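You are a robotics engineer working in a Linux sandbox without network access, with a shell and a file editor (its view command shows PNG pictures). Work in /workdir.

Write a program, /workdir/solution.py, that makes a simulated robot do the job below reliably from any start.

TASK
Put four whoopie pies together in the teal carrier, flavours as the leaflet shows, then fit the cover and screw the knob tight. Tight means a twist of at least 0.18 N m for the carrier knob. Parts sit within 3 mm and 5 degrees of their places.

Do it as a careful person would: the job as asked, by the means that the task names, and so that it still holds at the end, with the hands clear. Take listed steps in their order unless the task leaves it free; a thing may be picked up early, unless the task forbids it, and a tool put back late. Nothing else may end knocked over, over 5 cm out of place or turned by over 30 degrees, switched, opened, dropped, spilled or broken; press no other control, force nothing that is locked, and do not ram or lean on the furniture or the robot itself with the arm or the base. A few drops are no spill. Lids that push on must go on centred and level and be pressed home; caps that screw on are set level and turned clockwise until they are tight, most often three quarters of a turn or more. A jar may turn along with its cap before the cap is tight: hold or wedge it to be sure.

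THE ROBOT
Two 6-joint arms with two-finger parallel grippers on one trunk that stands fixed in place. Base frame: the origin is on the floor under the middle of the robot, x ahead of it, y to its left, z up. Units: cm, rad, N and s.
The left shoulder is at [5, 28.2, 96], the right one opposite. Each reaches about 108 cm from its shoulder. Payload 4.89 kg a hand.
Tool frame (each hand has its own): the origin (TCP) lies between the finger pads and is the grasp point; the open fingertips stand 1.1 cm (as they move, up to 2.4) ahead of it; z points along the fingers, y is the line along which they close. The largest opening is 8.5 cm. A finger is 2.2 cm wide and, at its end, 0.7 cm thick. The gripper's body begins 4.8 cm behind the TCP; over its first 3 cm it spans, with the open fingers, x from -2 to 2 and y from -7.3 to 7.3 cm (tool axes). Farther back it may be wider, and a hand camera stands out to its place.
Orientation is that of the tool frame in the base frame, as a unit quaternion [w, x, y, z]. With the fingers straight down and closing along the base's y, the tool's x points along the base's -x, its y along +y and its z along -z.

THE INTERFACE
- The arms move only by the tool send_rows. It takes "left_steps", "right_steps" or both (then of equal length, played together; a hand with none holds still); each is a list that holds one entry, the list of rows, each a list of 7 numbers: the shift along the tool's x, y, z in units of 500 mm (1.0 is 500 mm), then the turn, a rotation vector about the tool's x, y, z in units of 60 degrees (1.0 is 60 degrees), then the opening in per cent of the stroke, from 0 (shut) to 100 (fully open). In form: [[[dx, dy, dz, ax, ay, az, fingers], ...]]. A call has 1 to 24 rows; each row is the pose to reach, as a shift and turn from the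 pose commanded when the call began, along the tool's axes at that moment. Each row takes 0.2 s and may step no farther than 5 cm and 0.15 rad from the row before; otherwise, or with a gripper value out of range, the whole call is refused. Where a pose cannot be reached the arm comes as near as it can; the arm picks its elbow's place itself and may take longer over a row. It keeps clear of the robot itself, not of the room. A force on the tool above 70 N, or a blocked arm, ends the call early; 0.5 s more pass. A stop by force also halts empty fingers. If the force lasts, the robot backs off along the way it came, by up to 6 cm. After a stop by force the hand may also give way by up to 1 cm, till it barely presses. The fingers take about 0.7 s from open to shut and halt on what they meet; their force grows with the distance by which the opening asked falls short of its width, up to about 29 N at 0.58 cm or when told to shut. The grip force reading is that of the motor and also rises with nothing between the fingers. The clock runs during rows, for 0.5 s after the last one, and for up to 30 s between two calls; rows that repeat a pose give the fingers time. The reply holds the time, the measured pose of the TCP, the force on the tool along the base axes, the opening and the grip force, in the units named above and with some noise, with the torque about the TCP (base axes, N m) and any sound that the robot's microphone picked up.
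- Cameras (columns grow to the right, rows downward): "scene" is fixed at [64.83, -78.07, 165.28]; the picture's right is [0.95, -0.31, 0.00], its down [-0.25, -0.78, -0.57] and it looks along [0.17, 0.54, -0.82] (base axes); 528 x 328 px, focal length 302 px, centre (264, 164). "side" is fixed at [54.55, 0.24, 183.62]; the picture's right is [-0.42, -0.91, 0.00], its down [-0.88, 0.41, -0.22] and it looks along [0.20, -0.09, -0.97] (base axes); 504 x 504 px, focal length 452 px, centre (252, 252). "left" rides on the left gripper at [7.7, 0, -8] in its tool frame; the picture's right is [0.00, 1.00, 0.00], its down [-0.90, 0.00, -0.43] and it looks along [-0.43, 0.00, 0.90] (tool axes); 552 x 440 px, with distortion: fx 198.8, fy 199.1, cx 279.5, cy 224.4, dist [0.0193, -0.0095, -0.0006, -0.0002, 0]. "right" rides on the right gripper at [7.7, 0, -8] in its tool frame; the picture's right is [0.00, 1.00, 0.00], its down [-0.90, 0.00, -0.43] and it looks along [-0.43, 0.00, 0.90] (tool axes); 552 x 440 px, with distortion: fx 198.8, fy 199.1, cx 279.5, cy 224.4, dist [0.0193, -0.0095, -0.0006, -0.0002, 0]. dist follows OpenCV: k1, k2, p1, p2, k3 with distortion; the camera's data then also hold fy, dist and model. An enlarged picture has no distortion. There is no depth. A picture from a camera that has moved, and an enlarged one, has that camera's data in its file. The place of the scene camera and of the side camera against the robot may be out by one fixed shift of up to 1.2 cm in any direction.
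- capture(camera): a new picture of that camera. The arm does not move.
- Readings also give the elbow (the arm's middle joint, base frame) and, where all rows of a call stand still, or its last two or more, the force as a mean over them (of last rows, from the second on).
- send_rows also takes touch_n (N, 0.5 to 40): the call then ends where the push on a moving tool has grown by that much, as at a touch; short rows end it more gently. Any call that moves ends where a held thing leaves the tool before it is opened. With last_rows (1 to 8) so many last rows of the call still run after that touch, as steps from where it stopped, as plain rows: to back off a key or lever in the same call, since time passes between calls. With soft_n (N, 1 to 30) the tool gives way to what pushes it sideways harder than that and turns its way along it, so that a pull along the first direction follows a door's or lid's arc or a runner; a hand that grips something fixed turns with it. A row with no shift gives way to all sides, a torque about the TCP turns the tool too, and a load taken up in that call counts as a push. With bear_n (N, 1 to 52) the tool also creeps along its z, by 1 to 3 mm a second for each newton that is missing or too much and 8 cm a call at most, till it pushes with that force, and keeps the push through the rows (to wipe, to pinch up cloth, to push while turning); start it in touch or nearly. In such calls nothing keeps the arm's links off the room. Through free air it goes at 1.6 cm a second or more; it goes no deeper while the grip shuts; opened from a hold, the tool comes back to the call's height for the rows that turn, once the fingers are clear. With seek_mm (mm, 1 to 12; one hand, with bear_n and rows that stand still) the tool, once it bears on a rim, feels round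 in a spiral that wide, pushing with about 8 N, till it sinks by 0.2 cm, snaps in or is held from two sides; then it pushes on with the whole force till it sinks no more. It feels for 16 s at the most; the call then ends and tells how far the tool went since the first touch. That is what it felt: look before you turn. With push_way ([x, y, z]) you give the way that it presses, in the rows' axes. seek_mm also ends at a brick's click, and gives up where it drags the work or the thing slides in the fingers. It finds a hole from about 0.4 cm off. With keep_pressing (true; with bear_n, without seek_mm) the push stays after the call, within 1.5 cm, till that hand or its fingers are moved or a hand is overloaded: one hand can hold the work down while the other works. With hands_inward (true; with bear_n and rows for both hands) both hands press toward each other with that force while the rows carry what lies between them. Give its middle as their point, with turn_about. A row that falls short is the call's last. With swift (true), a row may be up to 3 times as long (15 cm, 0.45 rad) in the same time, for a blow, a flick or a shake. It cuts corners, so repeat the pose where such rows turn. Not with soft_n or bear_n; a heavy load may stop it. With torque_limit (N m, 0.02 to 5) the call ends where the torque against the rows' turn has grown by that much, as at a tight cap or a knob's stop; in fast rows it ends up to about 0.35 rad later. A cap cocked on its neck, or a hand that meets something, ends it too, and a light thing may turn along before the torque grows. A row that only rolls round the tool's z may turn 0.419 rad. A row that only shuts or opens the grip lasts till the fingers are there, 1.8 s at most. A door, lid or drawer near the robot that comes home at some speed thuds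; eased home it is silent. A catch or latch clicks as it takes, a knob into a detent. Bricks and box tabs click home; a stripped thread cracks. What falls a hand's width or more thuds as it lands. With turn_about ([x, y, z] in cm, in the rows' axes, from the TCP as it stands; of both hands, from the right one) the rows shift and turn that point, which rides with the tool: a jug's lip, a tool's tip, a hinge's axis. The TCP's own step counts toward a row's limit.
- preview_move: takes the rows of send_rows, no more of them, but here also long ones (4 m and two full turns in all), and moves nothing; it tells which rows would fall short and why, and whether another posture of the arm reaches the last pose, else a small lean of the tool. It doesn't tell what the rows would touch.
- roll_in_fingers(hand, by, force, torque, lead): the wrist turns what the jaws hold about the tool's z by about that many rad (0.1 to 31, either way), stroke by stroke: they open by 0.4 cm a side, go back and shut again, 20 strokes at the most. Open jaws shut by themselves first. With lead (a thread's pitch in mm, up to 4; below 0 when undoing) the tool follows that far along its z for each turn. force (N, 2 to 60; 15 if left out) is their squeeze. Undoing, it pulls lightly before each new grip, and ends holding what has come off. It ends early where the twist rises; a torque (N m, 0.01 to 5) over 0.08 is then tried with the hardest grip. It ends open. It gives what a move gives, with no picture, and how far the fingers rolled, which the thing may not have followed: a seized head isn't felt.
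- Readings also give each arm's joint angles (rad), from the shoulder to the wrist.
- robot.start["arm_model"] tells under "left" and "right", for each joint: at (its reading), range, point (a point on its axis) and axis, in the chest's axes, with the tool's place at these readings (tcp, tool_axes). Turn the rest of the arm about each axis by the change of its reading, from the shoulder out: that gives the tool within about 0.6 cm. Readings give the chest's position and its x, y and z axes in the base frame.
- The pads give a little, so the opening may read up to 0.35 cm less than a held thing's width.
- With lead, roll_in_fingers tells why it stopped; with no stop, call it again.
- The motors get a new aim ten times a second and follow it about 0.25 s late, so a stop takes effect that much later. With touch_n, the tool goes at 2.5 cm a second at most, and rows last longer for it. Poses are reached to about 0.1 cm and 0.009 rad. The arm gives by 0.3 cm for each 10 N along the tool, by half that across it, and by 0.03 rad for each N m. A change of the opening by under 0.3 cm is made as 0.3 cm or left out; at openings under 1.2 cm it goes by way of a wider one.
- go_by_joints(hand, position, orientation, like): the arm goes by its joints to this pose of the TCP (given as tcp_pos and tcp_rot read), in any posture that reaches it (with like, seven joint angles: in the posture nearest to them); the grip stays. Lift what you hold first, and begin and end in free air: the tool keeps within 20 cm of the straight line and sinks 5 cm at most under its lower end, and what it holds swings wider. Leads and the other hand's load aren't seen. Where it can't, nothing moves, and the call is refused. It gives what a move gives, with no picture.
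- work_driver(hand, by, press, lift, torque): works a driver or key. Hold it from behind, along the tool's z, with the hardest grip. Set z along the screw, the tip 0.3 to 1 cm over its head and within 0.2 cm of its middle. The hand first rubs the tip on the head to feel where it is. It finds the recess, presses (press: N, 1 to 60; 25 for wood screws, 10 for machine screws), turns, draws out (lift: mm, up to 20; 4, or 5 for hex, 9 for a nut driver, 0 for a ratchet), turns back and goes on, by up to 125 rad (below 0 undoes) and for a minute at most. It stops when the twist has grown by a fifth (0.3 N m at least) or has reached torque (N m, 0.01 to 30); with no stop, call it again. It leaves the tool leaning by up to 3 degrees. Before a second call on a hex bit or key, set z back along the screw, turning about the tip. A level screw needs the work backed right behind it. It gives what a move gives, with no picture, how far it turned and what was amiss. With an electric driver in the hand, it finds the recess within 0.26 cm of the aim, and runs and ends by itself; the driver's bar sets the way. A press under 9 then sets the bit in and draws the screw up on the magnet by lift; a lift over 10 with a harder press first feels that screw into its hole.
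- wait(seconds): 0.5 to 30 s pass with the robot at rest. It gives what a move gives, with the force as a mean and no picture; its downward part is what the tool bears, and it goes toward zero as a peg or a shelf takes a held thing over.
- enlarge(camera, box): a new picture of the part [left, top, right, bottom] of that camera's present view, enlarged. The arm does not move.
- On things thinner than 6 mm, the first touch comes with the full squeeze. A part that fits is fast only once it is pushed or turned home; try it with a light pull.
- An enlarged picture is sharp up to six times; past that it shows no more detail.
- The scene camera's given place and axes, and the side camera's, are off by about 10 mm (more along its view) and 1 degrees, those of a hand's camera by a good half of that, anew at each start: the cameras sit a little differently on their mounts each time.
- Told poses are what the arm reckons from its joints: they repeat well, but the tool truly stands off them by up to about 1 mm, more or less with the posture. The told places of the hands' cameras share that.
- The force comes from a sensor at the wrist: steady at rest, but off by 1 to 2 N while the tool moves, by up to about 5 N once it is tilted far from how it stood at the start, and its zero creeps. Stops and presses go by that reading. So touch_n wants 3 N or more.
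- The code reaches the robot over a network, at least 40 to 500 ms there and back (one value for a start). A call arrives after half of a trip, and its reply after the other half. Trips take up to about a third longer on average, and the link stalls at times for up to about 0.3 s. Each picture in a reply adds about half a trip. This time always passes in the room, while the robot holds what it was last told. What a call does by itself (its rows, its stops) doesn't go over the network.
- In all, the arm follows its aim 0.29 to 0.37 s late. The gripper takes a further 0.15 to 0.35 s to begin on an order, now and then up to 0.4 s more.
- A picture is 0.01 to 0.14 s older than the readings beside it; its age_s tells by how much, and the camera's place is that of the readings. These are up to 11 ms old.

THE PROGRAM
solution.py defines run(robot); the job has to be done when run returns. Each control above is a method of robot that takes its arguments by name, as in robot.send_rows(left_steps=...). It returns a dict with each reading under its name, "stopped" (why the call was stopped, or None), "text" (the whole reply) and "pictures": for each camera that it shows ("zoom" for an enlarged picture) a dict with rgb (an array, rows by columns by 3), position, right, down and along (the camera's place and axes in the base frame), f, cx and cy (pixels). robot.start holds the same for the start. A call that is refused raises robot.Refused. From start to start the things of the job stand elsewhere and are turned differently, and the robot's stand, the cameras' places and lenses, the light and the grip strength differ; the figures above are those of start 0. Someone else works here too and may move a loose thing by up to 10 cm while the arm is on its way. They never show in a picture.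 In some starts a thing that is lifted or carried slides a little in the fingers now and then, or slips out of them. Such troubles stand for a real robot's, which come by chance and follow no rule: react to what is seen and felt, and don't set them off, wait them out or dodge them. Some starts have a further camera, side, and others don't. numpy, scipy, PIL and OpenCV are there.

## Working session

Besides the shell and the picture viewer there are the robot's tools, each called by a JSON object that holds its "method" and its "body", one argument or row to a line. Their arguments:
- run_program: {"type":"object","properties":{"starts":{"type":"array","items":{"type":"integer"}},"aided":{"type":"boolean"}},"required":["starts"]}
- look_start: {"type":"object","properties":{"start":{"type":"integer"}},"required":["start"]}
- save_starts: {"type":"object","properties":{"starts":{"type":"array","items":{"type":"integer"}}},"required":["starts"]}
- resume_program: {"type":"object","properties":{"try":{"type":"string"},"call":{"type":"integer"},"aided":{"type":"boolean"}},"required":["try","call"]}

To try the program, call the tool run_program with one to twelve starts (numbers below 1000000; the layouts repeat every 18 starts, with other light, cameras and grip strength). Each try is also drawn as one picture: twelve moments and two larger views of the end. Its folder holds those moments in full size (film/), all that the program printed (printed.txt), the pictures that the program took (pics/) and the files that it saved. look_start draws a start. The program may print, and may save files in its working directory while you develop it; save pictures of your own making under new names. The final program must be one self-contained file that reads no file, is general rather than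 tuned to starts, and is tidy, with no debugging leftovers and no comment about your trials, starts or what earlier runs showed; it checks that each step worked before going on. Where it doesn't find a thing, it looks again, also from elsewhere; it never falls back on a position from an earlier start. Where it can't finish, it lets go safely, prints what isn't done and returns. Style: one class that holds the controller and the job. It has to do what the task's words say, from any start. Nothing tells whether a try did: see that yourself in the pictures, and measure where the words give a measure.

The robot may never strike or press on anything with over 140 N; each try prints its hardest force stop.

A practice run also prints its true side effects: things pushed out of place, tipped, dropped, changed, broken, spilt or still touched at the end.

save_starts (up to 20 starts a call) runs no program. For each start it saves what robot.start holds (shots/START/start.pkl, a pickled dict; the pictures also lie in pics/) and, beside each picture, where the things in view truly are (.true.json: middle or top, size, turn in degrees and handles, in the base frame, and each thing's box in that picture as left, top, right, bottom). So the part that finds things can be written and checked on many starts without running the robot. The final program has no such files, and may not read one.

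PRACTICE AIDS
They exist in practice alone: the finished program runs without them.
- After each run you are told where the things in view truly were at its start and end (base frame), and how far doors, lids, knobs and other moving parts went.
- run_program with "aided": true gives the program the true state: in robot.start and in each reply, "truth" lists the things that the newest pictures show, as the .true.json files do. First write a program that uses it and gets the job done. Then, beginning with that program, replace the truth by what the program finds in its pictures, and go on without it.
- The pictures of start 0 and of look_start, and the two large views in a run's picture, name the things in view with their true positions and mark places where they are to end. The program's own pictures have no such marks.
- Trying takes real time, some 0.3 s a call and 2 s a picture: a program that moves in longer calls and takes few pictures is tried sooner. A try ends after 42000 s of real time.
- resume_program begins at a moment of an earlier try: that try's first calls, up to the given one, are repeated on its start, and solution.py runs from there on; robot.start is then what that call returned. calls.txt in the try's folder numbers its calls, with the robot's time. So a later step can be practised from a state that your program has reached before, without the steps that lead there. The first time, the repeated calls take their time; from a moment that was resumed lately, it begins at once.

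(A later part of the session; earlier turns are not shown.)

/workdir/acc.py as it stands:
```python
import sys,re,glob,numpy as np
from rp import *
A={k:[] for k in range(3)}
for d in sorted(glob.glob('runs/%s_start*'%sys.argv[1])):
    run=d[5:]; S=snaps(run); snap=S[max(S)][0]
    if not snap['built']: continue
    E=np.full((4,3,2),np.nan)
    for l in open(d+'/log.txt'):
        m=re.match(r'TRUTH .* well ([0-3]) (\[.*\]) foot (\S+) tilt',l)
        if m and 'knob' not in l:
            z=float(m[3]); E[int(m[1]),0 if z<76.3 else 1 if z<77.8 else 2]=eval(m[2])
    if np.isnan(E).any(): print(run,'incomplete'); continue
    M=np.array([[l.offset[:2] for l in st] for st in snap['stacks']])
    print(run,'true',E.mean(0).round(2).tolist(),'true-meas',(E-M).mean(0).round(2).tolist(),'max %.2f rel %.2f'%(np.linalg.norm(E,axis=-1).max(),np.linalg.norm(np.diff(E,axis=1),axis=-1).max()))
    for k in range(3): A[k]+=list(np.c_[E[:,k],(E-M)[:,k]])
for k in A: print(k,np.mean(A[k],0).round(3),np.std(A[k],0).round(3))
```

```bash
cd /workdir && sed -n 720,1310p sol.py
```

```text
            return None
        # A short arc does not tell the rim's height.
        fit = self.trace(bare, 'carrier', at_height(first.pos, 0.0), first.share < 0.5, CLOSE_SPANS)
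        fit = fit if fit and abs(fit.pos[2]) < 0.3 else first
        fit.view = view
        return fit

    def sight_carrier(self, view):
        """The carrier's rim in a view: where it was, or else wherever it is now."""
        fit = self.trace_rim(view, self.carrier, True) or self.trace_rim(view, self.carrier, False)
        for centre, _ in [] if fit else self.rings(view, self.carrier, 14.0, 0.4, 10.5)[:3]:
            fit = fit or self.trace_rim(view, centre, True) or self.trace_rim(view, centre, False)
        return fit

    def track_carrier(self, view):
        """Refresh the carrier's place from a view. None if it has been moved or does not show."""
        fit = self.sight_carrier(view)
        if fit is None or apart(fit.pos, self.carrier) > 0.4:
            return None
        self.carrier = at_height(fit.pos, 0.0)
        return fit

    def view_carrier(self, yaw=0.0, height=20.0):
        """A picture of the whole carrier from above, with the load blanked."""
        lean = self.held.lean if self.held else 0.0
        if self.held:
            height = max(height, CLEAR + 1.0 + np.linalg.norm(self.held.offset))
        self.go_near('right', at_height(self.carrier + 2.0 * heading(yaw), height), facing(yaw, lean))
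        view = self.look('right', self.carrier + DECK * UP, 16.0)
        if self.held:
            self.blank_part(view, self.held.kind, self.load_pos())
        return view

    def refind_carrier(self):
        """Measure the carrier's place and turn afresh, from several sides."""
        fits = []
        for yaw, height in ((0, 22), (50, 18), (-50, 18), (0, 30), (25, 20), (-25, 20)):
            fit = self.sight_carrier(self.view_carrier(yaw, height))
            if fit:
                self.carrier = at_height(fit.pos, 0.0)
                fits = [old for old in fits if apart(old.pos, fit.pos) < 0.4] + [fit]
            if len(fits) == 3:
                return None if self.built else self.find_wells(fits, 35.0)
        raise RuntimeError('the carrier cannot be found again')

    def measure_layer(self, view, rim, index):
        """How far a pie's upper layer sits off its well's middle. None if it does not lie there."""
        layer = self.stacks[index][-1]
        seat = self.well(index) + (rim.pos[2] + layer.level) * UP
        fit = self.trace(view, layer.kind, seat, fixed=True)
        if fit and fit.colour == layer.colour and fit.quality > 0.7:
            return at_height(fit.pos - seat, 0.0)
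        return None

    def sits_right(self, index, tolerance):
        """Whether a pie's upper layer is centred on its well and on the layer below."""
        *below, layer = self.stacks[index]
        return all(apart(layer.offset, offset) < tolerance
                   for offset in [0.0] + [other.offset for other in below[-1:]])

    def inspect(self, indices=range(len(PIES)), view=None):
        """Check the upper layer of these pies from up to four sides. False if one is not right."""
        doubtful = {index: [] for index in indices if self.stacks[index] and not self.covered}
        views = []
        for yaw in (0, 60, -60, 30):
            views.append(self.view_carrier(yaw) if views or not view else view)
            rim = self.track_carrier(views[-1])
            if rim is None:
                self.refind_carrier()
            for index, offsets in list(doubtful.items()) if rim else []:
                offset = self.measure_layer(views[-1], rim, index)
                if offset is not None:
                    offsets.append(offset)
                    self.stacks[index][-1].offset = np.mean(offsets, 0)
                    if self.sits_right(index, PLACE_TOLERANCE * (1.0 if len(offsets) > 1 else 0.75)):
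                        del doubtful[index]
            if not doubtful:
                return True
        for group in self.group(views, LAYERS):
            self.remember(self.merge(group), SURVEYED)
        for index in doubtful:
            self.strike_layer(index)
        return False

    def strike_layer(self, index):
        """Count a pie's upper layer as loose again, unless it is merely hidden by a stray part."""
        layer = self.stacks[index][-1]
        pos = self.well(index) + layer.offset + layer.level * UP
        strays = [part for part in self.loose if apart(part.pos, pos) < 5.0]
        if any(part.colour != layer.colour and part.pos[2] > layer.level + 0.6 for part in strays):
            return
        self.stacks[index].pop()
        if not any(part.colour == layer.colour for part in strays):
            self.loose.append(loose_part(layer.kind, layer.colour, pos, GLIMPSED))

    # ------------------------------------------------------ picking, placing

    def obstacles(self, pos, part=None):
        """Rows of x, y, radius and top height for all that a hand has to keep off at pos."""
        rows = [(*self.carrier[:2], POST_RADIUS, STUD_TOP)] + self.snags
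        if apart(pos, self.carrier) > KINDS['carrier'].radius:
            rows.append((*self.carrier[:2], KINDS['carrier'].radius, WELL_RIM))
        if self.covered:
            rows.append((*self.carrier[:2], COVER_RADIUS, PLATE + COVER_WALL))
        rows += [(*self.well(index)[:2], 2.8, self.next_seat(index)[2])
                 for index, stack in enumerate(self.stacks)
                 if stack and apart(pos, self.well(index)) > 1.0]
        for other in self.loose:
            if other is part:
                continue
            shape = KINDS[other.kind]
            rows.append((*other.pos[:2], shape.radius, other.pos[2] + shape.height))
            if other.kind == 'cover':
                rows.append((*other.pos[:2], COVER_RADIUS, other.pos[2] + COVER_WALL))
        return np.array(rows)

    @staticmethod
    def grip_point(kind, pos, rot):
        """The TCP's place for holding a part that stands at pos."""
        shape = KINDS[kind]
        corner = max(0.0, 1.1 * abs(rot[2, 0]) - 0.1)
        pads = pos + (shape.tips + corner + 0.5) * UP
        return pads - (fingertip(shape.shut + 0.15) - 0.5) * rot[:, 2]

    @staticmethod
    def hover_height(kind):
        """The height from which the hand looks at a part, as the height of a part in its grip."""
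        return CLEAR + (1.5 if kind == 'knob' else 0.0)

    def stance(self, hand, kind, pos, lean, part=None, rim=()):
        """The orientation at this lean that leaves the hand most room at pos. None if there is none."""
        points = np.vstack([hand_points(KINDS[kind].wide), hand_points(KINDS[kind].shut)])
        rows = self.obstacles(pos, part)
        best, least = None, np.inf
        for yaw in range(-90, 91, 5):
            rot = facing(yaw, lean)
            tcp = self.grip_point(kind, pos, rot)
            if not all(self.reaches(hand, tcp + up * UP, rot) for up in (0, self.hover_height(kind) - pos[2])):
                continue
            hull = tcp + points @ rot.T
            room = np.maximum(np.linalg.norm(hull[:, None, :2] - rows[:, :2], axis=-1) - rows[:, 2],
                              hull[:, 2:] - rows[:, 3]).min()
            tips = hull[hull[:, 2] < TRAY_RIM + 0.2]
            cost = 10 * max(0.0, 1.3 - room) + abs(yaw) / 90
            if len(tips) and len(rim):
                cost += 3 * (apart(rim[:, None], tips).min(0) < 0.4).mean()
            if room > -0.1 and cost < least:
                best, least = rot, cost
        return best

    def lean_for(self, hand, part, kind, *places):
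        """The least lean with which a hand can hold a part at all of these places."""
        return next((lean for lean in range(0, 25, 4)
                     if all(self.stance(hand, kind, pos, lean, part) is not None for pos in places)), None)

    def load_pos(self):
        tcp, rot = self.pose(self.held.hand)
        return tcp + rot @ self.held.offset

    def sight_part(self, hand, part, kind, half):
        """Look at a part from where the hand is. Returns the view if it is there and of that kind."""
        before, waist = part.pos, KINDS[kind].waist * UP
        view = self.look(hand, before + waist, half)
        seen = []
        for fit in self.scan(view, LAYERS + ('knob', 'cover')):
            if fit.colour == part.colour and apart(fit.pos, before) < 1.8:
                seen.append(self.remember(fit, SURE))
            elif apart(fit.pos, self.carrier) > KINDS['carrier'].radius:
                self.remember(fit, GLIMPSED)
        if part.askew:
            centre = self.ring_near(view, before + waist, KINDS[kind].radius, part.colour)
            seen, part.pos = ([], before) if centre is None else ([part], centre - waist)
        if not any(other is part for other in seen):
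            self.forget(part)
            return None
        return view if part.kind == kind and apart(part.pos, before) < 1.0 else None

    def pick(self, hand, part, kind, lean):
        """Grip a part. False if it was not what or where it was thought to be, or was not got."""
        shape = KINDS[kind]
        rot = self.stance(hand, kind, part.pos, lean, part)
        self.gap[hand] = shape.wide
        above = at_height(part.pos, self.hover_height(kind) - (5.0 if kind == 'cover' else 0.0))
        if not self.travel(hand, self.grip_point(kind, above, rot), rot):
            return False
        view = self.sight_part(hand, part, kind, 13.0)
        if view is None:
            return False
        self.blank_part(view, kind, part.pos)
        grid, seen, paper = self.paper_map(view, part.pos, 5.0)
        rim = seen & ~paper & (cv2.dilate(np.uint8(paper), np.ones((9, 9))) > 0)
        rot = self.stance(hand, kind, part.pos, lean, part, grid[rim])
        if rot is None:
            return False
        standoff = (shape.height - shape.tips + 1.2) * UP
        tcp = self.grip_point(kind, part.pos, rot)
        if not (self.move(hand, at_height(tcp, self.pose(hand)[0][2]), rot)
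                and self.lower(hand, tcp + standoff) and self.sight_part(hand, part, kind, 5.0)):
            return False
        self.move(hand, self.grip_point(kind, part.pos, rot) + standoff, rot)
        if part.askew:
            part.pos = at_height(part.pos, max(part.pos[2] - 0.5, TRAY))
        tcp = self.grip_point(kind, part.pos, rot)
        # Until this grip has worked, the next one keeps away from where its fingers go.
        retry = any(apart(part.pos, snag[:3]) < shape.wide for snag in self.snags)
        self.snags += [(*(part.pos + side * (shape.wide / 2 + 0.4) * rot[:, 1])[:2], 0.1,
                        part.pos[2] + shape.height) for side in (1, -1)]
        if not self.lower(hand, tcp, step=0.25):
            touched = self.pose(hand)[0]
            if not retry or touched[2] > tcp[2] + 0.6:
                return False
            self.move(hand, touched + 0.45 * UP)
        self.set_gap(hand, shape.shut)
        tcp, rot = self.pose(hand)
        self.forget(part)
        self.held = Record(hand=hand, kind=kind, colour=part.colour, lean=lean, source=part.pos,
                           offset=rot.T @ (part.pos - tcp) * (1, 0, 1))
        if not (self.rise(hand, tcp[2] + 2.5) and self.keeps_load()):
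            return False
        self.snags = []
        return True

    def sight_load(self, view):
        """Measure where the held part sits in the fingers, and blank it. False if it is gone."""
        held = self.held
        guess = self.load_pos()
        fit = self.trace(view, held.kind, guess, fixed=True)
        slid = self.trace(view, held.kind, guess, spans=(1.0, 0.5, 0.25))
        if (slid and 0.3 < guess[2] - slid.pos[2] < 1.5
                and slid.quality > (fit.quality + 0.1 if fit else 0.7)):
            fit = slid
        if fit and fit.colour == held.colour:
            tcp, rot = self.pose(held.hand)
            held.offset = rot.T @ (fit.pos - tcp) * (1, 0, 1)
        elif not self.squeezes(held.hand):
            self.held, self.dropped = None, held
            return False
        self.blank_part(view, held.kind, self.load_pos())
        return True

    def keeps_load(self):
        """Whether the held part is still in the fingers, by feel or else by sight."""
        hand = self.held.hand
        return (self.state[hand + '_grip_force'] > 1.0
                or self.sight_load(self.look(hand, self.load_pos(), 4.0)))

    def carry_over(self, pos, height):
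        """Bring the held part over a place, with its underside at that height."""
        held = self.held
        rot = self.stance(held.hand, held.kind, pos, held.lean)
        if rot is None:
            return False
        tcp = at_height(pos, height) - rot @ held.offset
        return self.rise(held.hand, tcp[2]) and self.move(held.hand, tcp, rot)

    def shift_load(self, pos, **guard):
        """Move the held part to a place without turning it."""
        hand = self.held.hand
        tcp = self.pose(hand)[0] + pos - self.load_pos()
        return self.lower(hand, tcp, **guard) if guard else self.move(hand, tcp)

    def release(self):
        """Let go of the held part where it is, and draw the hand up."""
        held, pos = self.held, self.load_pos()
        self.held = None
        self.set_gap(held.hand, KINDS[held.kind].wide)
        self.rise(held.hand, max(CLEAR + 2.6, pos[2] + KINDS[held.kind].height + 6.0))
        return loose_part(held.kind, held.colour, pos, SURE)

    def put_down(self, pos):
        """Set the held part down on a free spot, where it counts as loose again."""
        start = self.load_pos()
        path = np.linspace(start, pos, 12)
        reach = COVER_RADIUS + 4.0 if self.held.kind == 'cover' else 12.0
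        tops = [row[3] for row in self.obstacles(pos) if apart(path, [*row[:2], 0]).min() < row[2] + reach]
        height = max(tops + [min(start[2], CLEAR) - 1.0, pos[2] + 2.0]) + 1.0
        if (self.carry_over(pos, height) and self.keeps_load()
                and self.shift_load(pos + 0.8 * UP, step=0.5)):
            self.shift_load(pos + 0.03 * UP, step=0.15)
        if self.held and np.linalg.norm(self.load_pos() - pos) < 1.0:
            self.loose.append(self.release())

    def let_go(self):
        """Put the held part back where it came from, or else down on whatever lies under it."""
        if self.held:
            self.put_down(self.held.source)
        if self.held:
            self.shift_load(at_height(self.load_pos(), 0.0), step=0.5)
        if self.held:
            self.loose.append(self.release())
            self.loose[-1].trust = GLIMPSED

    def find_relay_spot(self, part, kind):
        """A bare spot on the tray that both hands reach."""
        middle = self.relay_spot
        if middle is None:
            middle = np.mean([other.pos for other in self.loose if other.colour in CAKES] + [part.pos], 0)
            middle = middle + 8.0 * heading(-135.0)
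        self.go_near('left', at_height(middle, 22.0), facing(0))
        view = self.look('left', at_height(middle, TRAY), 20.0)
        grid, _, paper = self.paper_map(view, middle, 20.0)
        room = cv2.distanceTransform(np.uint8(paper), cv2.DIST_L2, 5) / 4
        cost = apart(grid, self.shoulder('right')) - 6.0 * np.minimum(room, 4.8)
        for spot in grid[room > 3.3][np.argsort(cost[room > 3.3])][::15]:
            if all(apart(spot, other.pos) > 6.5 for other in self.loose) and all(
                    self.lean_for(hand, part, kind, spot) is not None for hand in SIDES):
                return spot
        return None

    def relay(self, hand, part, kind):
        """Have a hand set a part down flat and nearer to the right arm. False if it cannot."""
        if self.lean_for(hand, part, kind, part.pos) is None:
            return False
        spot = self.find_relay_spot(part, kind)
        if spot is None:
            return False
        self.relay_spot = spot
        gain = apart(part.pos, self.shoulder('right')) - apart(spot, self.shoulder('right'))
        lean = self.lean_for(hand, part, kind, part.pos, spot)
        if lean is None or gain < 2.0 and not part.askew:
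            return False
        if self.pick(hand, part, kind, lean):
            self.held.source = spot
            self.put_down(spot)
        return True

    def choose(self, kind, colour):
        """The loose part to use next, strays first. The table is searched again if none is known."""
        for attempt in range(4):
            parts = [part for part in self.loose if part.colour == colour and (
                part.kind == kind or colour in CAKES and part.trust < SURE and attempt > 0)]
            if parts:
                return min(parts, key=lambda part: (
                    part.kind != kind, not part.askew, not self.on_carrier(part.pos),
                    apart(part.pos, self.shoulder('right'))))
            if attempt < 3:
                self.survey(attempt, kind, colour)
        raise RuntimeError(f'no {colour} {kind} can be found')

    def recover(self):
        """After a step that went wrong: empty hands, held high, and a new look if a part fell."""
        self.let_go()
        for hand in SIDES:
            self.rise(hand)
        fallen, self.dropped = self.dropped, None
        if fallen:
            self.survey(0, fallen.kind, fallen.colour)

    def fetch(self, kind, colour, goal):
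        """End with a part of this kind in the right hand, held so that it can be set on goal()."""
        for attempt in range(10):
            part = self.choose(kind, colour)
            needed = self.lean_for('right', part, kind, goal())
            if needed is None:
                self.loose = [other for other in self.loose if not self.on_carrier(other.pos)]
                self.survey(attempt, kind, colour)
                continue
            lean = self.lean_for('right', part, kind, part.pos, goal())
            far = lean is None or lean > max(needed, 0 if kind == 'knob' else 8)
            helpers = ('right', 'left') if part.askew else ('left',) * (far and not self.on_carrier(part.pos))
            if not any(self.relay(hand, part, kind) for hand in helpers):
                if lean is None:
                    self.forget(part)
                elif self.pick('right', part, kind, lean):
                    return
            self.recover()
        raise RuntimeError(f'the {colour} {kind} cannot be brought to its place')

    def line_up(self, goal, standoff):
        """Bring the held part over goal(), standoff cm above it, steering by the hand's camera."""
        kind = self.held.kind
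        for _ in range(3):
            if not self.carry_over(goal(), self.hover_height(kind)):
                return False
            for height in (goal()[2] + standoff, None):
                view = self.look('right', self.carrier, 12.0)
                if not self.sight_load(view):
                    return False
                if self.track_carrier(view) is None:
                    if not self.carry_over(goal(), self.hover_height(kind)):
                        return False
                    self.refind_carrier()
                    break
                if not self.shift_load(at_height(goal(), self.load_pos()[2])):
                    break
                if height is None:
                    return True
                if not self.shift_load(at_height(goal(), height), step=0.5):
                    break
            if not self.held:
                return False
        return False

    # --------------------------------------------------------------- the job

    def add_layer(self, index):
        """Put the next layer on one pie, and count it only if it is seen to sit right.

        The miss that is seen, in the tool's axes, trims the aim for the layers that follow.
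        """
        stack = self.stacks[index]
        kind = LAYERS[len(stack)]
        colour = PIES[index][2 if kind == 'filling' else 1]

        def goal():
            return self.next_seat(index) + at_height(self.pose('right')[1] @ self.trim, 0.0)

        self.fetch(kind, colour, goal)
        if self.line_up(goal, 1.0):
            self.shift_load(goal() + 0.03 * UP, step=0.15)
        if not self.held or np.linalg.norm(self.load_pos() - goal()) > 0.8:
            self.recover()
            self.inspect()
            return
        meant = at_height(self.next_seat(index) - self.well(index), 0.0)
        layer = Record(kind=kind, colour=colour, level=goal()[2], offset=meant)
        stack.append(layer)
        self.release()
        rot = self.pose('right')[1]
        self.inspect([index], self.look('right', self.carrier + DECK * UP, 12.0))
        self.trim += 0.3 * np.clip(rot.T @ (meant - layer.offset), -0.15, 0.15)

    def build_pies(self):
        """All bottoms, then all fillings, then all tops, with a check of each finished layer."""
        self.built = False
        for _ in range(30):
            index = min(range(len(PIES)), key=lambda index: len(self.stacks[index]))
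            if len(self.stacks[index]) < len(LAYERS):
                self.add_layer(index)
            layers = {len(stack) for stack in self.stacks}
            if len(layers) == 1 and self.inspect() and layers == {len(LAYERS)}:
                self.built = True
                return
        raise RuntimeError('the layers do not stay in their places')

    def cover_is_on(self):
        """Whether the cover's hub is seen right over the carrier's middle."""
        for yaw in (0, 40, -40):
            view = self.view_carrier(yaw)
            if self.track_carrier(view) is None:
                self.refind_carrier()
            hub = self.trace(view, 'cover', self.carrier + PLATE * UP, fixed=True)
            if hub and apart(hub.pos, self.carrier) < 0.4:
                return True
        return False

    def pies_are_whole(self):
        """Whether each top is seen through the cover, still where it was put."""
        doubtful = list(range(len(PIES)))
        for yaw in (0, 50, -50, 80, -80):
            view = self.view_carrier(yaw)
            for index in list(doubtful) if self.track_carrier(view) else []:
                top = self.stacks[index][-1]
                seat = self.well(index) + top.offset + top.level * UP
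                fit = self.trace(view, 'top', seat, fixed=True)
                if fit and apart(fit.pos, seat) < PLACE_TOLERANCE:
                    doubtful.remove(index)
            if not doubtful:
                return True
        return False

    def fit_cover(self):
        """Set the cover on. If that has moved a pie, take it off again and mend the pie."""
        def goal():
            return self.carrier + PLATE * UP

        home = None
        for _ in range(5):
            self.fetch('cover', 'teal', goal)
            home = self.held.source if home is None else home
            if self.line_up(goal, COVER_WALL) and self.shift_load(goal() + 0.7 * UP, step=0.4):
                self.shift_load(goal() + 0.03 * UP, step=0.1)
            if not self.held or abs(self.load_pos()[2] - PLATE) > 0.4:
                self.recover()
                continue
            part = self.release()
            self.covered = self.cover_is_on()
            if self.covered and self.pies_are_whole():
                return
            self.loose.append(part)
            if self.covered:
                self.covered = False
                self.fetch('cover', 'teal', lambda: home)
                self.put_down(home)
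                self.recover()
                self.build_pies()
        raise RuntimeError('the cover does not go home over whole pies')

    def fit_knob(self):
        def goal():
            return self.carrier + KNOB_LOOSE * UP

        for _ in range(4):
            self.fetch('knob', 'white', goal)
            if self.line_up(goal, 1.2):
                self.shift_load(goal() - 0.3 * UP, step=0.15, force=4.0)
            if self.held and self.keeps_load() and np.linalg.norm(self.load_pos() - goal()) < 0.8:
                self.send('right', [np.zeros(6)] * 5, bear_n=6.0)
                if self.load_pos()[2] > KNOB_LOOSE + 0.25:
                    self.send('right', [np.zeros(6)] * 5, bear_n=8.0, seek_mm=4)
                if self.load_pos()[2] < KNOB_LOOSE + 0.25:
                    return self.tighten()
            self.recover()
        raise RuntimeError('the knob does not find its stud')

    def twist(self):
        """Turn the knob on in small steps, bearing down so that the carrier does not turn along.

        Returns the highest twist that lasted for two steps in a row.
        """
        knob = at_height(self.pose('right')[0], KNOB_HOME)
        self.set_gap('right', KINDS['knob'].wide)
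        self.move('right', self.grip_point('knob', knob, facing(20)), facing(20), step=1.0)
        idle, last, twist = self.state['right_torque'][2], 0.0, 0.0
        self.set_gap('right', 0.0)
        for _ in range(12):
            self.send('right', np.outer([1, 2, 3, 3, 3], [0, 0, 0, 0, 0, 0.017]), bear_n=BEARING)
            now = self.state['right_torque'][2] - idle
            twist, last = max(twist, min(last, now)), now
            if twist > FULL_TWIST:
                break
        self.set_gap('right', KINDS['knob'].wide)
        return twist

    def knob_is_home(self):
        """Whether the knob's top, felt with shut fingers, is as low as the end of its thread."""
        home = at_height(self.pose('right')[0], KNOB_HOME + KINDS['knob'].height + fingertip(0.0))
        self.rise('right', home[2] + 1.5)
        self.set_gap('right', 0.0)
        self.lower('right', home - 0.6 * UP, step=0.15)
        return abs(self.pose('right')[0][2] - home[2]) < 0.35

    def tighten(self):
        """Run the knob down its thread lightly, then turn it until it has the twist wanted."""
        held, pos = self.held, self.load_pos()
        self.held = None
        if held.lean:
            self.set_gap('right', KINDS['knob'].wide)
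            self.move('right', self.grip_point('knob', pos, facing(0)), facing(0), step=1.0)
        limit = RUN_DOWN_TWIST
        for _ in range(10):
            self.state.update(self.robot.roll_in_fingers(
                hand='right', by=31.0, force=25.0, torque=limit, lead=THREAD_PITCH_MM))
            if 'twist' in (self.state['stopped'] or ''):
                if any(self.twist() > TIGHT_TWIST for _ in range(2)):
                    self.tight = self.knob_is_home()
                    break
                limit += 0.02
        self.rise('right', 20.0)
        if not self.tight:
            raise RuntimeError('the knob does not run down tight')

    def run(self):
        try:
            self.get_bearings()
            self.build_pies()
            self.fit_cover()
            self.fit_knob()
            print('Done: four pies are in the carrier, the cover is on and the knob is tight.')
        except (RuntimeError, self.robot.Refused) as trouble:
            missing = sum(len(LAYERS) - len(stack) for stack in self.stacks)
            print(f'Stopped: {trouble}. Not done: {missing} of the 12 pie layers'
                  + ('' if self.covered else ', the cover') + ', the knob.')
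            self.let_go()
        for hand in SIDES:
            self.park(hand)


def run(robot):
    WhoopiePieJob(robot).run()
```

```bash
cd /workdir && ls runs | tail -15 && python acc.py 029 | tail -30; cat lg.py; cat rp.py; cat dev.py
```

```text
026_start46
027_start46
028_start46
029_start33
029_start43
029_start47
029_start50
029_start51
029_start52
029_start53
029_start54
029_start55
029_start56
029_start57
029_start58
029_start33 true [[0.05, -0.05], [0.0, -0.02], [-0.02, -0.02]] true-meas [[0.03, -0.06], [0.03, -0.03], [-0.02, -0.05]] max 0.14 rel 0.14
029_start43 true [[-0.02, 0.08], [0.02, 0.08], [0.02, 0.05]] true-meas [[0.01, 0.06], [0.03, 0.05], [0.01, 0.04]] max 0.18 rel 0.14
029_start47 true [[0.05, -0.0], [0.05, -0.02], [0.08, -0.02]] true-meas [[0.02, -0.01], [0.02, -0.0], [0.05, -0.03]] max 0.14 rel 0.14
029_start50 true [[0.05, -0.02], [0.02, 0.0], [0.0, 0.02]] true-meas [[0.03, 0.03], [0.03, 0.04], [0.01, 0.05]] max 0.18 rel 0.14
029_start51 true [[0.05, -0.05], [0.05, -0.08], [0.08, -0.02]] true-meas [[0.05, -0.03], [0.05, -0.06], [0.07, -0.03]] max 0.15 rel 0.14
029_start52 true [[0.0, -0.02], [0.02, -0.05], [0.02, 0.0]] true-meas [[0.02, -0.03], [-0.01, -0.03], [-0.01, -0.03]] max 0.14 rel 0.20
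029_start53 true [[-0.0, 0.08], [0.0, 0.08], [0.0, 0.08]] true-meas [[0.03, 0.05], [0.02, 0.05], [-0.01, 0.05]] max 0.25 rel 0.10
029_start55 true [[0.05, -0.02], [0.02, -0.02], [0.02, -0.05]] true-meas [[0.02, -0.03], [0.0, -0.05], [0.03, -0.04]] max 0.20 rel 0.14
029_start56 true [[-0.05, 0.0], [-0.02, -0.02], [-0.05, -0.02]] true-meas [[-0.06, -0.04], [-0.04, -0.05], [-0.03, -0.02]] max 0.13 rel 0.14
029_start57 true [[0.0, 0.0], [-0.02, -0.0], [-0.02, 0.05]] true-meas [[-0.03, 0.05], [-0.05, 0.03], [-0.05, 0.04]] max 0.19 rel 0.14
029_start58 true [[-0.05, -0.08], [-0.05, -0.05], [-0.1, -0.05]] true-meas [[-0.04, -0.03], [-0.01, -0.03], [-0.06, -0.02]] max 0.16 rel 0.10
0 [ 0.011 -0.009  0.01  -0.004] [0.074 0.071 0.055 0.061]
1 [ 0.009 -0.011  0.008 -0.008] [0.063 0.081 0.056 0.062]
2 [ 0.002  0.    -0.001 -0.003] [0.081 0.083 0.061 0.064]
import sys,re
# lg.py RUN [t0] [t1]: compact log
A=[a for a in sys.argv if a[0]!="-"]; sys.argv=A+["-t"]*("-t" in sys.argv); sys.argv,F=A,sys.argv
run=sys.argv[1]; t0=float(sys.argv[2]) if len(sys.argv)>2 else 0; t1=float(sys.argv[3]) if len(sys.argv)>3 else 1e9
t=0; out=[]
for l in open(f'/workdir/runs/{run}/log.txt'):
    m=re.search(r' t (\d+\.\d+)',l)
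    if m: t=float(m.group(1))
    if l.startswith("TRUTH") and "-t" not in F: continue
    if not t0<=t<=t1 or 'sight_carrier' in l and 'None' not in l and not re.search(r'd \[.*(0\.[2-9]|[1-9]\.)\d*,',l): continue
    l=l.rstrip()
    for a,b in (('sight_part -> ','sp '),('sight_load -> ','sl '),('measure_layer -> ','ml '),('t=2','S'),('t=1','U'),('t=0','G'),('chocolate','choc'),('red velvet','red'),('strawberry','straw'),('filling','fil'),('bottom','bot'),('view','v'),(' = None [',' ['),('right','R'),('left','L'),(', ',','),('.00',''),(',0.0]',']'),('inspect -> = ','=> '),('release -> = ','rel '),('pick -> = ','=> ')): l=l.replace(a,b)
    if re.match(r'\s*(sp|sl|ml|=>|rel) ',l) and out and len(out[-1])<330: out[-1]+=' | '+l.strip()
    else: out.append(l)
print('\n'.join(out))
"""replay helpers"""
import pickle, cv2, numpy as np, os, sys, copy, functools, importlib
sys.path.insert(0,'/workdir')
@functools.lru_cache(3)
def tape(run): return run,pickle.load(open(f'/workdir/runs/{run}/tape.pkl','rb'))
@functools.lru_cache(3)
def snaps(run): return pickle.load(open(f'/workdir/runs/{run}/snaps.pkl','rb'))
def unpack(run,r):
    r=dict(r)
    if r.get('pictures'): r['pictures']={c:{**p,'rgb':cv2.imread(f'/workdir/runs/{run}/pics/'+p['rgb'] if isinstance(p['rgb'],str) else zooms(run)[p['rgb']-1])[...,::-1].copy()} for c,p in r['pictures'].items()}
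    return r
class Fake:
    replay=True
    class Refused(Exception): pass
    def __init__(s,T,i=0): s.run,s.T=T; s.i=i; s.start=unpack(s.run,s.T[0][2])
    def __getattr__(s,name):
        def call(**kw):
            s.i+=1; assert s.T[s.i][0]==name,(s.i,name,s.T[s.i][0]); return unpack(s.run,s.T[s.i][2])
        return call
@functools.lru_cache(9)
def zooms(run):
    import glob
    return sorted(glob.glob(f'/workdir/runs/{run}/pics/*_zoom.png'),key=lambda f:int(os.path.basename(f).split('_')[0]))
def crop(im,v,g,half=5,size=400):
    import sol
    c=sol.project(v,np.array(g,float)).astype(int); r=int(half*v.f/np.linalg.norm(v.pos-g))
    im=cv2.copyMakeBorder(im,900,900,900,900,0)[c[1]+900-r:c[1]+900+r,c[0]+900-r:c[0]+900+r]
    im=cv2.resize(im,(size,size),interpolation=cv2.INTER_CUBIC); cv2.putText(im,str(v.n),(3,14),0,.5,(0,255,255),1)
    return im
class One:
    def __init__(s,run,n):
        import json
        f=zooms(run)[n-1][:-4]; s.p={k:np.array(v) if isinstance(v,list) else v for k,v in json.load(open(f+'.json')).items()}
        s.p['rgb']=cv2.imread(f+'.png')[...,::-1].copy()
    def enlarge(s,**k): return {'pictures':{'zoom':s.p}}
def at(run,n):
    """job (current sol.py) and view number n of a run"""
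    import sol
    snap,a,call,who=snaps(run)[n]
    job=sol.WhoopiePieJob.__new__(sol.WhoopiePieJob); vars(job).update(copy.deepcopy(snap)); job.robot=One(run,n)
    v=job.look(*a); v.n=n; v.who=who
    return job,v
def show(job,v,fits=(),extra=(),gain=True):
    import sol
    im=v.rgb[...,::-1]; im=np.clip((im/np.percentile(im,99))**.7*255,0,255).astype(np.uint8).copy()
    im[(v.free<.5)&(cv2.dilate(v.free,np.ones((3,3)))>.5)]=(255,0,255)
    for f in fits:
        if f is None: continue
        for prof in sol.KINDS[f.kind].outlines[:1]:
            e=getattr(f,'edge',None) or job.edges(v,prof,f.pos,.2)
            if e is None: continue
            res=sol.apart(sol.unproject(v,e.pixels,f.pos[2]+e.rings[:,1]),f.pos)-e.rings[:,0]
            for p,r in zip(e.pixels,res): cv2.circle(im,tuple(np.round(p).astype(int)),1,(0,255,0) if abs(r)<.1 else (0,0,255),-1)
        p=sol.project(v,f.pos+[0,0,sol.KINDS[f.kind].waist]).astype(int)
        cv2.putText(im,'%s %.2f z%.1f'%(f.kind[:3],getattr(f,'quality',0),f.pos[2]),(p[0]-40,p[1]),0,.4,(0,255,255),1)
    for P in extra:
        for p in sol.project(v,np.atleast_2d(P)): cv2.circle(im,tuple(np.round(p).astype(int)),1,(255,255,0),-1)
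    cv2.putText(im,str(v.n),(3,14),0,.5,(0,255,255),1)
    return im
def sheet(ims,cols=3,out='/workdir/v/a.png',sc=1):
    ims=[cv2.resize(i,None,fx=sc,fy=sc,interpolation=cv2.INTER_AREA) for i in ims] if sc!=1 else ims
    H=max(i.shape[0] for i in ims); W=max(i.shape[1] for i in ims)
    o=np.zeros((H*((len(ims)+cols-1)//cols),W*cols,3),np.uint8)
    for j,i in enumerate(ims): o[j//cols*H:j//cols*H+i.shape[0],j%cols*W:j%cols*W+i.shape[1]]=i
    cv2.imwrite(out,o)
if __name__=='__main__':
    run=sys.argv[1]; src=open(f'/workdir/runs/{run}/solution.py').read().split('# ======== development')[0]+open('/workdir/dev.py').read()
    os.makedirs('/tmp/rp',exist_ok=True); os.chdir('/tmp/rp'); g={'__name__':'x'}; exec(src,g)
    if len(sys.argv)>2: g['_MAXPICS']=int(sys.argv[2])
    g['run'](Fake(tape(run))); os.system(f'cp snaps.pkl /workdir/runs/{run}/; cp log.txt /workdir/runs/{run}/log2.txt')


# ======== development harness (not part of the final program) ========
import pickle as _pk, time as _time, traceback as _tb, functools as _ft
_LOG = open('log.txt', 'w')
def _r(v):
    if isinstance(v, np.ndarray): return str(np.round(v, 2).tolist()) if v.size < 8 else ('yaw%.0f lean%.0f' % (np.degrees(np.arctan2(-v[0, 1], v[1, 1])), np.degrees(np.arcsin(-v[2, 0]))) if v.shape == (3, 3) else '..')
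    if isinstance(v, (float, np.floating)): return '%.2f' % v
    if isinstance(v, Record):
        if hasattr(v, 'tone'): return 'view%d' % v.n
        return '<' + ' '.join(_r(x) if k in ('kind', 'colour', 'pos') else k[0] + '=' + _r(x) for k, x in vars(v).items() if k in ('kind', 'colour', 'pos', 'quality', 'share', 'trust', 'offset', 'lean')) + '>'
    if isinstance(v, (list, tuple)): return '[' + ', '.join(_r(x) for x in v[:14]) + ']'
    return '' if callable(v) else str(v)
def _log(*a): print(*[_r(x) for x in a], file=_LOG, flush=True)
class _Tape:
    def __init__(s, robot): s.r = robot; s.start = robot.start; s.Refused = robot.Refused; s.tape = [('start', {}, {**robot.start, 'pictures': {c: {**p, 'rgb': '000_%s.png' % c} for c, p in robot.start['pictures'].items()}})]; s.n = 0; s.pics = 0
    def __getattr__(s, name):
        def call(**kw):
            r = getattr(s.r, name)(**kw); s.n += 1; k = dict(r)
            if r.get('pictures'):
                s.pics += 1
                k['pictures'] = {c: {**p, 'rgb': s.pics} for c, p in r['pictures'].items()}
            k.pop('truth', None); s.tape.append((name, {a: (len(b[0]) if 'steps' in a else b) for a, b in kw.items()}, k))
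            if (r.get('stopped') and 'left the tool' not in r['stopped']) or r.get('heard') or name == 'roll_in_fingers' or 'bear_n' in kw:
                h = 'left' if 'left_steps' in kw else 'right'
                _log('      ! call', s.n, 't', r.get('time_s'), (r.get('stopped') or '')[:90], r.get('heard') or '', r.get(h + '_tcp_pos'), 'gap', r.get(h + '_finger_gap'), r.get(h + '_grip_force'), 'F', r.get(h + '_ft_force'), 'T', r.get(h + '_torque'), r.get('fingers rolled', ''))
            return r
        return call
_depth = [0]
def _wrap(name, before=False):
    f = getattr(WhoopiePieJob, name)
    def g(s, *a, **k):
        pad = ' ' * _depth[0]; n0 = s.robot.n
        if before: _log(pad + name, *(a if name != 'inspect' else a[:1]), 't', s.state['time_s'])
        _depth[0] += 1
        try: r = f(s, *a, **k)
        finally: _depth[0] -= 1
        extra = []
        if name == 'sight_load' and s.held: extra = [s.held.offset, s.state[s.held.hand + '_finger_gap'], s.state[s.held.hand + '_grip_force']]
        if name == 'sight_carrier' and r: extra = ['d', r.pos - s.carrier]
        if name == 'pick' and s.held: extra = [s.held.offset, s.state[a[0] + '_finger_gap'], s.state[a[0] + '_grip_force'], s.pose(a[0])[1]]
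        if name == 'set_gap': extra = [s.state[a[0] + '_finger_gap'], s.state[a[0] + '_grip_force']]
        if name == 'set_gap' and s.robot.n - n0 < 5: return r
        if name == 'adjust': extra = [s.mount[a[0]][:3], np.degrees(s.mount[a[0]][3:]), s.table[a[0]]]; a = ()
        if name == 'find_wells': extra = [s.carrier_yaw]; a = ()
        if name == 'measure_layer': a = (a[0], a[2])
        if name in ('get_bearings', 'survey'): extra = ['\n   '.join(_r(p) for p in s.loose), s.paper, s.carrier]
        if name in ('pick', 'put_down'): a = ()
        if not before or r is not None or extra: _log(pad + name + ' ->', *(() if before else a), '=', r, *extra)
        return r
    setattr(WhoopiePieJob, name, g)
for _n in ('get_bearings', 'survey', 'inspect', 'add_layer', 'fit_cover', 'fit_knob', 'pick', 'put_down', 'recover', 'refind_carrier', 'tighten', 'flip'):
    if hasattr(WhoopiePieJob, _n): _wrap(_n, True)
for _n in ('adjust', 'find_wells', 'sight_part', 'sight_load', 'sight_carrier', 'measure_layer', 'find_relay_spot', 'release', 'set_gap', 'squeezes', 'twist', 'cover_is_on', 'pies_are_whole', 'knob_is_home'): _wrap(_n)
_move = WhoopiePieJob.move
def _move2(s, hand, pos, rot=None, *a, **k):
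    n = s.robot.n; r = _move(s, hand, pos, rot, *a, **k)
    if not r or s.robot.n - n > 2: _log('      ~ move', hand, pos, rot, r, 'calls', s.robot.n - n, 'off', s.pose(hand)[0] - pos, s.pose(hand)[1], sys._getframe(1).f_code.co_name)
    return r
WhoopiePieJob.move = _move2
_look = WhoopiePieJob.look
def _look2(s, *a, **k):
    import copy
    snap = copy.deepcopy({k2: x for k2, x in vars(s).items() if k2 != 'robot'}); snap['state'] = {k2: x for k2, x in snap['state'].items() if k2 not in ('pictures', 'truth', 'text')}
    v = _look(s, *a, **k); v.n = s.robot.pics; _SNAPS[v.n] = (snap, a, s.robot.n, sys._getframe(1).f_code.co_name)
    if v.n > _MAXPICS: raise KeyboardInterrupt('too many pictures')
    return v
import sys
_SNAPS = {}; _MAXPICS = 230
WhoopiePieJob.look = _look2
def _score(tape, job):
    T = {}
    for cam in ('scene', 'side'):
        try:
            for t in tape.r.capture(camera=cam).get('truth') or []: T[t['name'], tuple(t['centre'])] = t
        except Exception: pass
    T = list(T.values()); car = [t for t in T if t['name'] == 'pie carrier']
    if not car: return
    c = np.array(car[0]['centre']); yaw = (car[0]['yaw'] + 45) % 90 - 45
    _log('TRUTH carrier', c, yaw, 'mine', job.carrier, job.carrier_yaw)
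    for t in sorted(T, key=lambda t: t['centre'][2]):
        if any(w in t['name'] for w in ('cap', 'filling', 'knob', 'cover')) and 'tray' not in t['name']:
            p = np.array(t['centre']); ws = [c + 6 * heading(yaw + b) for b, _, _ in PIES] + [c]; i = int(np.argmin([apart(p, w) for w in ws]))
            _log('TRUTH', t['name'][:14], 'well', i, (p - ws[i])[:2], 'foot', t['foot_top_z'][0], 'tilt', t['tilt'])
def run(robot):
    tape = _Tape(robot); t0 = _time.time(); job = WhoopiePieJob(tape)
    try: job.run()
    except BaseException: _log(_tb.format_exc()); print('CRASH', _tb.format_exc()[-300:])
    _log('END t', job.state['time_s'], 'calls', tape.n, 'pics', tape.pics, 'real', _time.time() - t0)
    _pk.dump(_SNAPS, open('snaps.pkl', 'wb'))
    if getattr(robot, 'replay', False) is not True:
        _pk.dump(tape.tape, open('tape.pkl', 'wb'))
        if robot.start.get('truth'): _score(tape, job)
```

```bash
cd /workdir && python lg.py 029_start51 | tail -70
```

```text
 pick R <bot vanilla [72.02,13.85,0.4] U> bot 0 t 134.90 | sp R <bot vanilla [72.09,13.76,0.4] S> bot 13 = v26 | sp R <bot vanilla [72.13,13.8,0.4] S> bot 5 = v27 | => True [0.03,0.0,2.98] 5.04 1.40 yaw0 lean0 | sl v28 = True [0.07,-0.0,2.98] 5.04 1.60 | sl v29 = True [0.04,0.0,2.98] 5.04 1.60 | rel <bot vanilla [77.96,-8.43,1.4] S>
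 inspect [1] t 179 | ml v30 1 = [0.01,0.05] | => True
add_layer 2 t 179
 pick R <bot choc [81.61,6.34,0.4] U> bot 4 t 179 | sp R <bot choc [81.7,6.28,0.4] S> bot 13 = v31 | sp R <bot choc [81.71,6.29,0.4] S> bot 5 = v32 | => True [0.07,0.0,3.03] 5.08 1.30 yaw-0 lean4 | sl v33 = True [0.07,-0.0,3.03] 5.08 1.10 | sl v34 = True [0.05,-0.0,3.03] 5.08 2.10 | rel <bot choc [77.92,-16.99,1.44] S>
 inspect [2] t 218.20 | ml v35 2 = [-0.07,-0.02] | => True
add_layer 3 t 218.20
 find_relay_spot -> <bot choc [79.55,23.44,0.4] U> bot = [73.26,5.75,0.4]
 pick L <bot choc [79.55,23.44,0.4] U> bot 0 t 224.10 | sp L <bot choc [79.55,23.41,0.4] S> bot 13 = v37 | sp L <bot choc [79.54,23.42,0.4] S> bot 5 = v38 | => True [0.0,0.0,2.96] 5.08 1.20 yaw0 lean0
 put_down [73.26,5.75,0.4] t 245.30 | rel <bot choc [73.22,5.78,0.47] S>
 recover t 259.40
 pick R <bot choc [73.22,5.78,0.47] S> bot 0 t 259.40 | sp R <bot choc [73.29,5.76,0.4] S> bot 13 = v39 | sp R <bot choc [73.3,5.77,0.4] S> bot 5 = v40 | => True [0.04,0.0,3.01] 5.04 1.80 yaw-0 lean0 | sl v41 = True [0.01,0.0,3.01] 5.04 2.10 | sl v42 = True [0.04,0.0,3.01] 5.04 1.70 | rel <bot choc [69.49,-8.49,1.43] S>
 inspect [3] t 303.50 | ml v43 3 = [0.06,-0.02] | => True
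inspect t 303.50 | ml v44 0 = [-0.02,-0.07] | ml v44 1 = [0.01,0.06] | ml v44 2 = [-0.07,-0.03] | ml v44 3 = [0.06,-0.03] | => True
add_layer 0 t 305.60
 pick R <fil white [64.09,-39.26,0.4] U> fil 0 t 305.60 | sp R <fil white [64.09,-39.26,0.4] S> fil 13 = v45 | sp R <fil white [64.14,-39.24,0.4] S> fil 5 = v46 | => True [0.02,0.0,2.53] 4.61 1.40 yaw0 lean0 | sl v47 = True [0.1,-0.0,2.53] 4.61 1.90 | sl v48 = True [0.11,-0.0,2.53] 4.61 2.20 | rel <fil white [69.38,-16.96,3.28] S>
 inspect [0] t 346.20 | ml v49 0 = [-0.02,-0.01] | => True
add_layer 1 t 346.20
 pick R <fil straw [72.2,-31.07,0.4] U> fil 0 t 346.20 | sp R <fil straw [72.22,-31.06,0.4] S> fil 13 = v50 | sp R <fil straw [72.21,-31.06,0.4] S> fil 5 = v51 | => True [0.03,0.0,2.39] 4.61 1.80 yaw-35 lean0 | sl v52 = True [0.04,-0.0,2.39] 4.61 1.30 | sl v53 = True [0.0,-0.0,2.39] 4.61 2 | rel <fil straw [77.91,-8.57,3.24] S>
 inspect [1] t 387.10 | ml v54 1 = [-0.03,-0.08] | => True
add_layer 2 t 387.10
 pick R <fil mint [63.88,-31.29,0.4] U> fil 0 t 387.10 | sp R <fil mint [63.92,-31.24,0.4] S> fil 13 = v55 | sp R <fil mint [63.95,-31.24,0.4] S> fil 5 = v56 | => True [-0.02,0.0,2.49] 4.63 1.60 yaw0 lean0 | sl v57 = True [0.06,-0.0,2.49] 4.63 1.50 | sl v58 = True [0.05,-0.0,2.49] 4.63 1.60 | rel <fil mint [77.92,-17.0,3.25] S>
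 inspect [2] t 425.80 | ml v59 2 = [0.03,-0.01] | => True
add_layer 3 t 425.80
 pick R <fil white [80.7,-30.89,0.4] U> fil 0 t 425.80 | sp R <fil white [80.69,-30.86,0.4] S> fil 13 = v60 | sp R <fil white [80.73,-30.82,0.4] S> fil 5 = v61 | sl v62 = True [0.05,-0.0,2.46] 4.56 1 | => True [0.05,-0.0,2.46] 4.56 1 yaw45 lean-0 | sl v63 = True [0.05,-0.0,2.46] 4.56 1.10 | sl v64 = True [0.05,-0.0,2.46] 4.56 1.10
 rel <fil white [69.46,-8.42,3.23] S>
 inspect [3] t 466.60 | ml v65 3 = [0.01,0.04] | => True
inspect t 466.60 | ml v66 0 = [-0.01,-0.03] | ml v66 1 = [-0.03,-0.08] | ml v66 2 = [0.02,-0.02] | ml v66 3 = [0.01,0.05] | => True
add_layer 0 t 468.70
 find_relay_spot -> <top red [89.14,15.92,0.4] U> top = [73.26,5.75,0.4]
 pick L <top red [89.14,15.92,0.4] U> top 0 t 476.50 | sp L <top red [89.12,15.91,0.4] S> top 13 = v68 | sp L <top red [89.11,15.91,0.4] S> top 5 = v69 | => True [0.1,0.0,2.32] 5 1.20 yaw5 lean0
 put_down [73.26,5.75,0.4] t 495.70 | rel <top red [73.27,5.77,0.41] S>
 recover t 509.90
 pick R <top red [73.27,5.77,0.41] S> top 0 t 509.90 | sp R <top red [73.44,5.76,0.4] S> top 13 = v70 | sp R <top red [73.45,5.78,0.4] S> top 5 = v71 | => True [0.04,-0.0,2.32] 4.96 1.80 yaw0 lean0 | sl v72 = True [0.05,0.0,2.32] 4.96 2.40 | sl v73 = True [0.01,-0.0,2.32] 4.96 2.40 | rel <top red [69.44,-16.91,4.62] S>
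 inspect [0] t 555.30 | ml v74 0 = [-0.01,0.03] | => True
add_layer 1 t 555.30
 find_relay_spot -> <top vanilla [90.17,7.37,0.4] U> top = [73.26,5.75,0.4]
 pick L <top vanilla [90.17,7.37,0.4] U> top 4 t 562.70 | sp L <top vanilla [90.13,7.36,0.4] S> top 13 = v76 | sp L <top vanilla [90.14,7.38,0.4] S> top 5 = v77 | => True [0.09,0.0,2.29] 5.04 1.90 yaw0 lean4
 put_down [73.26,5.75,0.4] t 583.40 | rel <top vanilla [73.24,5.77,0.45] S>
 recover t 599.60
 pick R <top vanilla [73.24,5.77,0.45] S> top 0 t 599.60 | sp R <top vanilla [73.33,5.76,0.4] S> top 13 = v78 | sp R <top vanilla [73.36,5.75,0.4] S> top 5 = v79 | => True [0.01,0.0,2.24] 5.12 1.50 yaw-0 lean0 | sl v80 = True [-0.0,-0.0,2.24] 5.12 1.40 | sl v81 = True [0.02,-0.0,2.24] 5.12 1.80 | rel <top vanilla [77.91,-8.54,4.53] S>
 inspect [1] t 647.90 | ml v82 1 = [-0.0,-0.07] | => True
add_layer 2 t 647.90
 pick R <top choc [71.0,22.41,0.4] U> top 4 t 647.90 | sp R <top choc [71.09,22.34,0.4] S> top 13 = v83 | sp R <top choc [71.12,22.37,0.4] S> top 5 = v84 | => True [0.1,0.0,2.31] 5.04 1.20 yaw15 lean4 | sl v85 = True [0.06,-0.0,2.31] 5.04 1.60 | sl v86 = True [0.09,-0.0,2.31] 5.04 0.90 | rel <top choc [77.9,-16.99,4.5] S>
 inspect [2] t 687.60 | ml v87 2 = [0.01,0.01] | => True
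add_layer 3 t 687.60
 find_relay_spot -> <top choc [80.58,14.89,0.4] U> top = [73.26,5.75,0.4]
 pick L <top choc [80.58,14.89,0.4] U> top 0 t 693.90 | sp L <top choc [80.57,14.88,0.4] S> top 13 = v89 | sp L <top choc [80.57,14.9,0.4] S> top 5 = v90 | => True [0.03,-0.0,2.35] 5.04 1.50 yaw-0 lean0
 put_down [73.26,5.75,0.4] t 715.50 | rel <top choc [73.2,5.74,0.47] S>
 recover t 730
 pick R <top choc [73.2,5.74,0.47] S> top 0 t 730 | sp R <top choc [73.28,5.74,0.4] S> top 13 = v91 | sp R <top choc [73.32,5.75,0.4] S> top 5 = v92
   squeezes -> R = False | sl v93 = False
      ~ move R [73.27,5.76,5.25] None False calls 6 off [0.06,0.06,-0.04] yaw-0 lean-0 rise | => False
 recover t 760.10
  survey 0 top choc t 762.10
   inspect t 762.10 | ml v94 0 = [-0.03,0.05] | ml v94 1 = [-0.01,-0.06] | ml v94 2 = [0.0,0.01] | ml v94 3 = [0.01,0.05] | => True
  survey -> = None <cover teal [78.02,-47.24,0.4] U>
   <knob white [88.08,24.47,0.4] U>
   <top choc [73.23,5.82,0.4] U> {'R': np.float32(0.0870824),'L': np.float32(0.10363895)} [73.69,-12.8]
 pick R <top choc [73.23,5.82,0.4] U> top 0 t 784.80 | sp R <top choc [73.33,5.76,0.4] S> top 13 = v101 | sp R <top choc [73.33,5.74,0.4] S> top 5 = v102 | => True [-0.04,-0.0,2.3] 5.08 1.90 yaw-45 lean-0 | sl v103 = True [-0.07,-0.0,2.3] 5.08 2.20 | sl v104 = True [-0.06,0.0,2.3] 5.08 1.70 | rel <top choc [69.57,-8.47,4.51] S>
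 inspect [3] t 835.20 | ml v105 3 = [0.08,0.05] | => True
inspect t 835.20 | ml v106 0 = [-0.03,0.05] | ml v106 1 = [-0.01,-0.06] | ml v106 2 = [0.0,0.01] | ml v106 3 = [0.07,0.01] | => True
fit_cover t 837.50
 pick R <cover teal [78.02,-47.24,0.4] U> cover 0 t 837.50 | sp R <cover teal [77.99,-47.22,0.4] S> cover 13 = v107 | sp R <cover teal [77.99,-47.21,0.4] S> cover 5 = v108 | => True [-0.03,0.0,8.88] 3.79 35 yaw-0 lean0 | sl v109 = True [0.05,-0.0,8.88] 3.79 35 | sl v110 = True [0.04,-0.0,8.88] 3.79 35.50 | rel <cover teal [73.67,-12.75,0.62] S>
  sight_carrier -> v111 = None
  refind_carrier t 883.80
   sight_carrier -> v114 = None
   sight_carrier -> v115 = None
   sight_carrier -> v116 = None
   sight_carrier -> v117 = None
END t 905.50 calls 496 pics 117 real 1042.64
```

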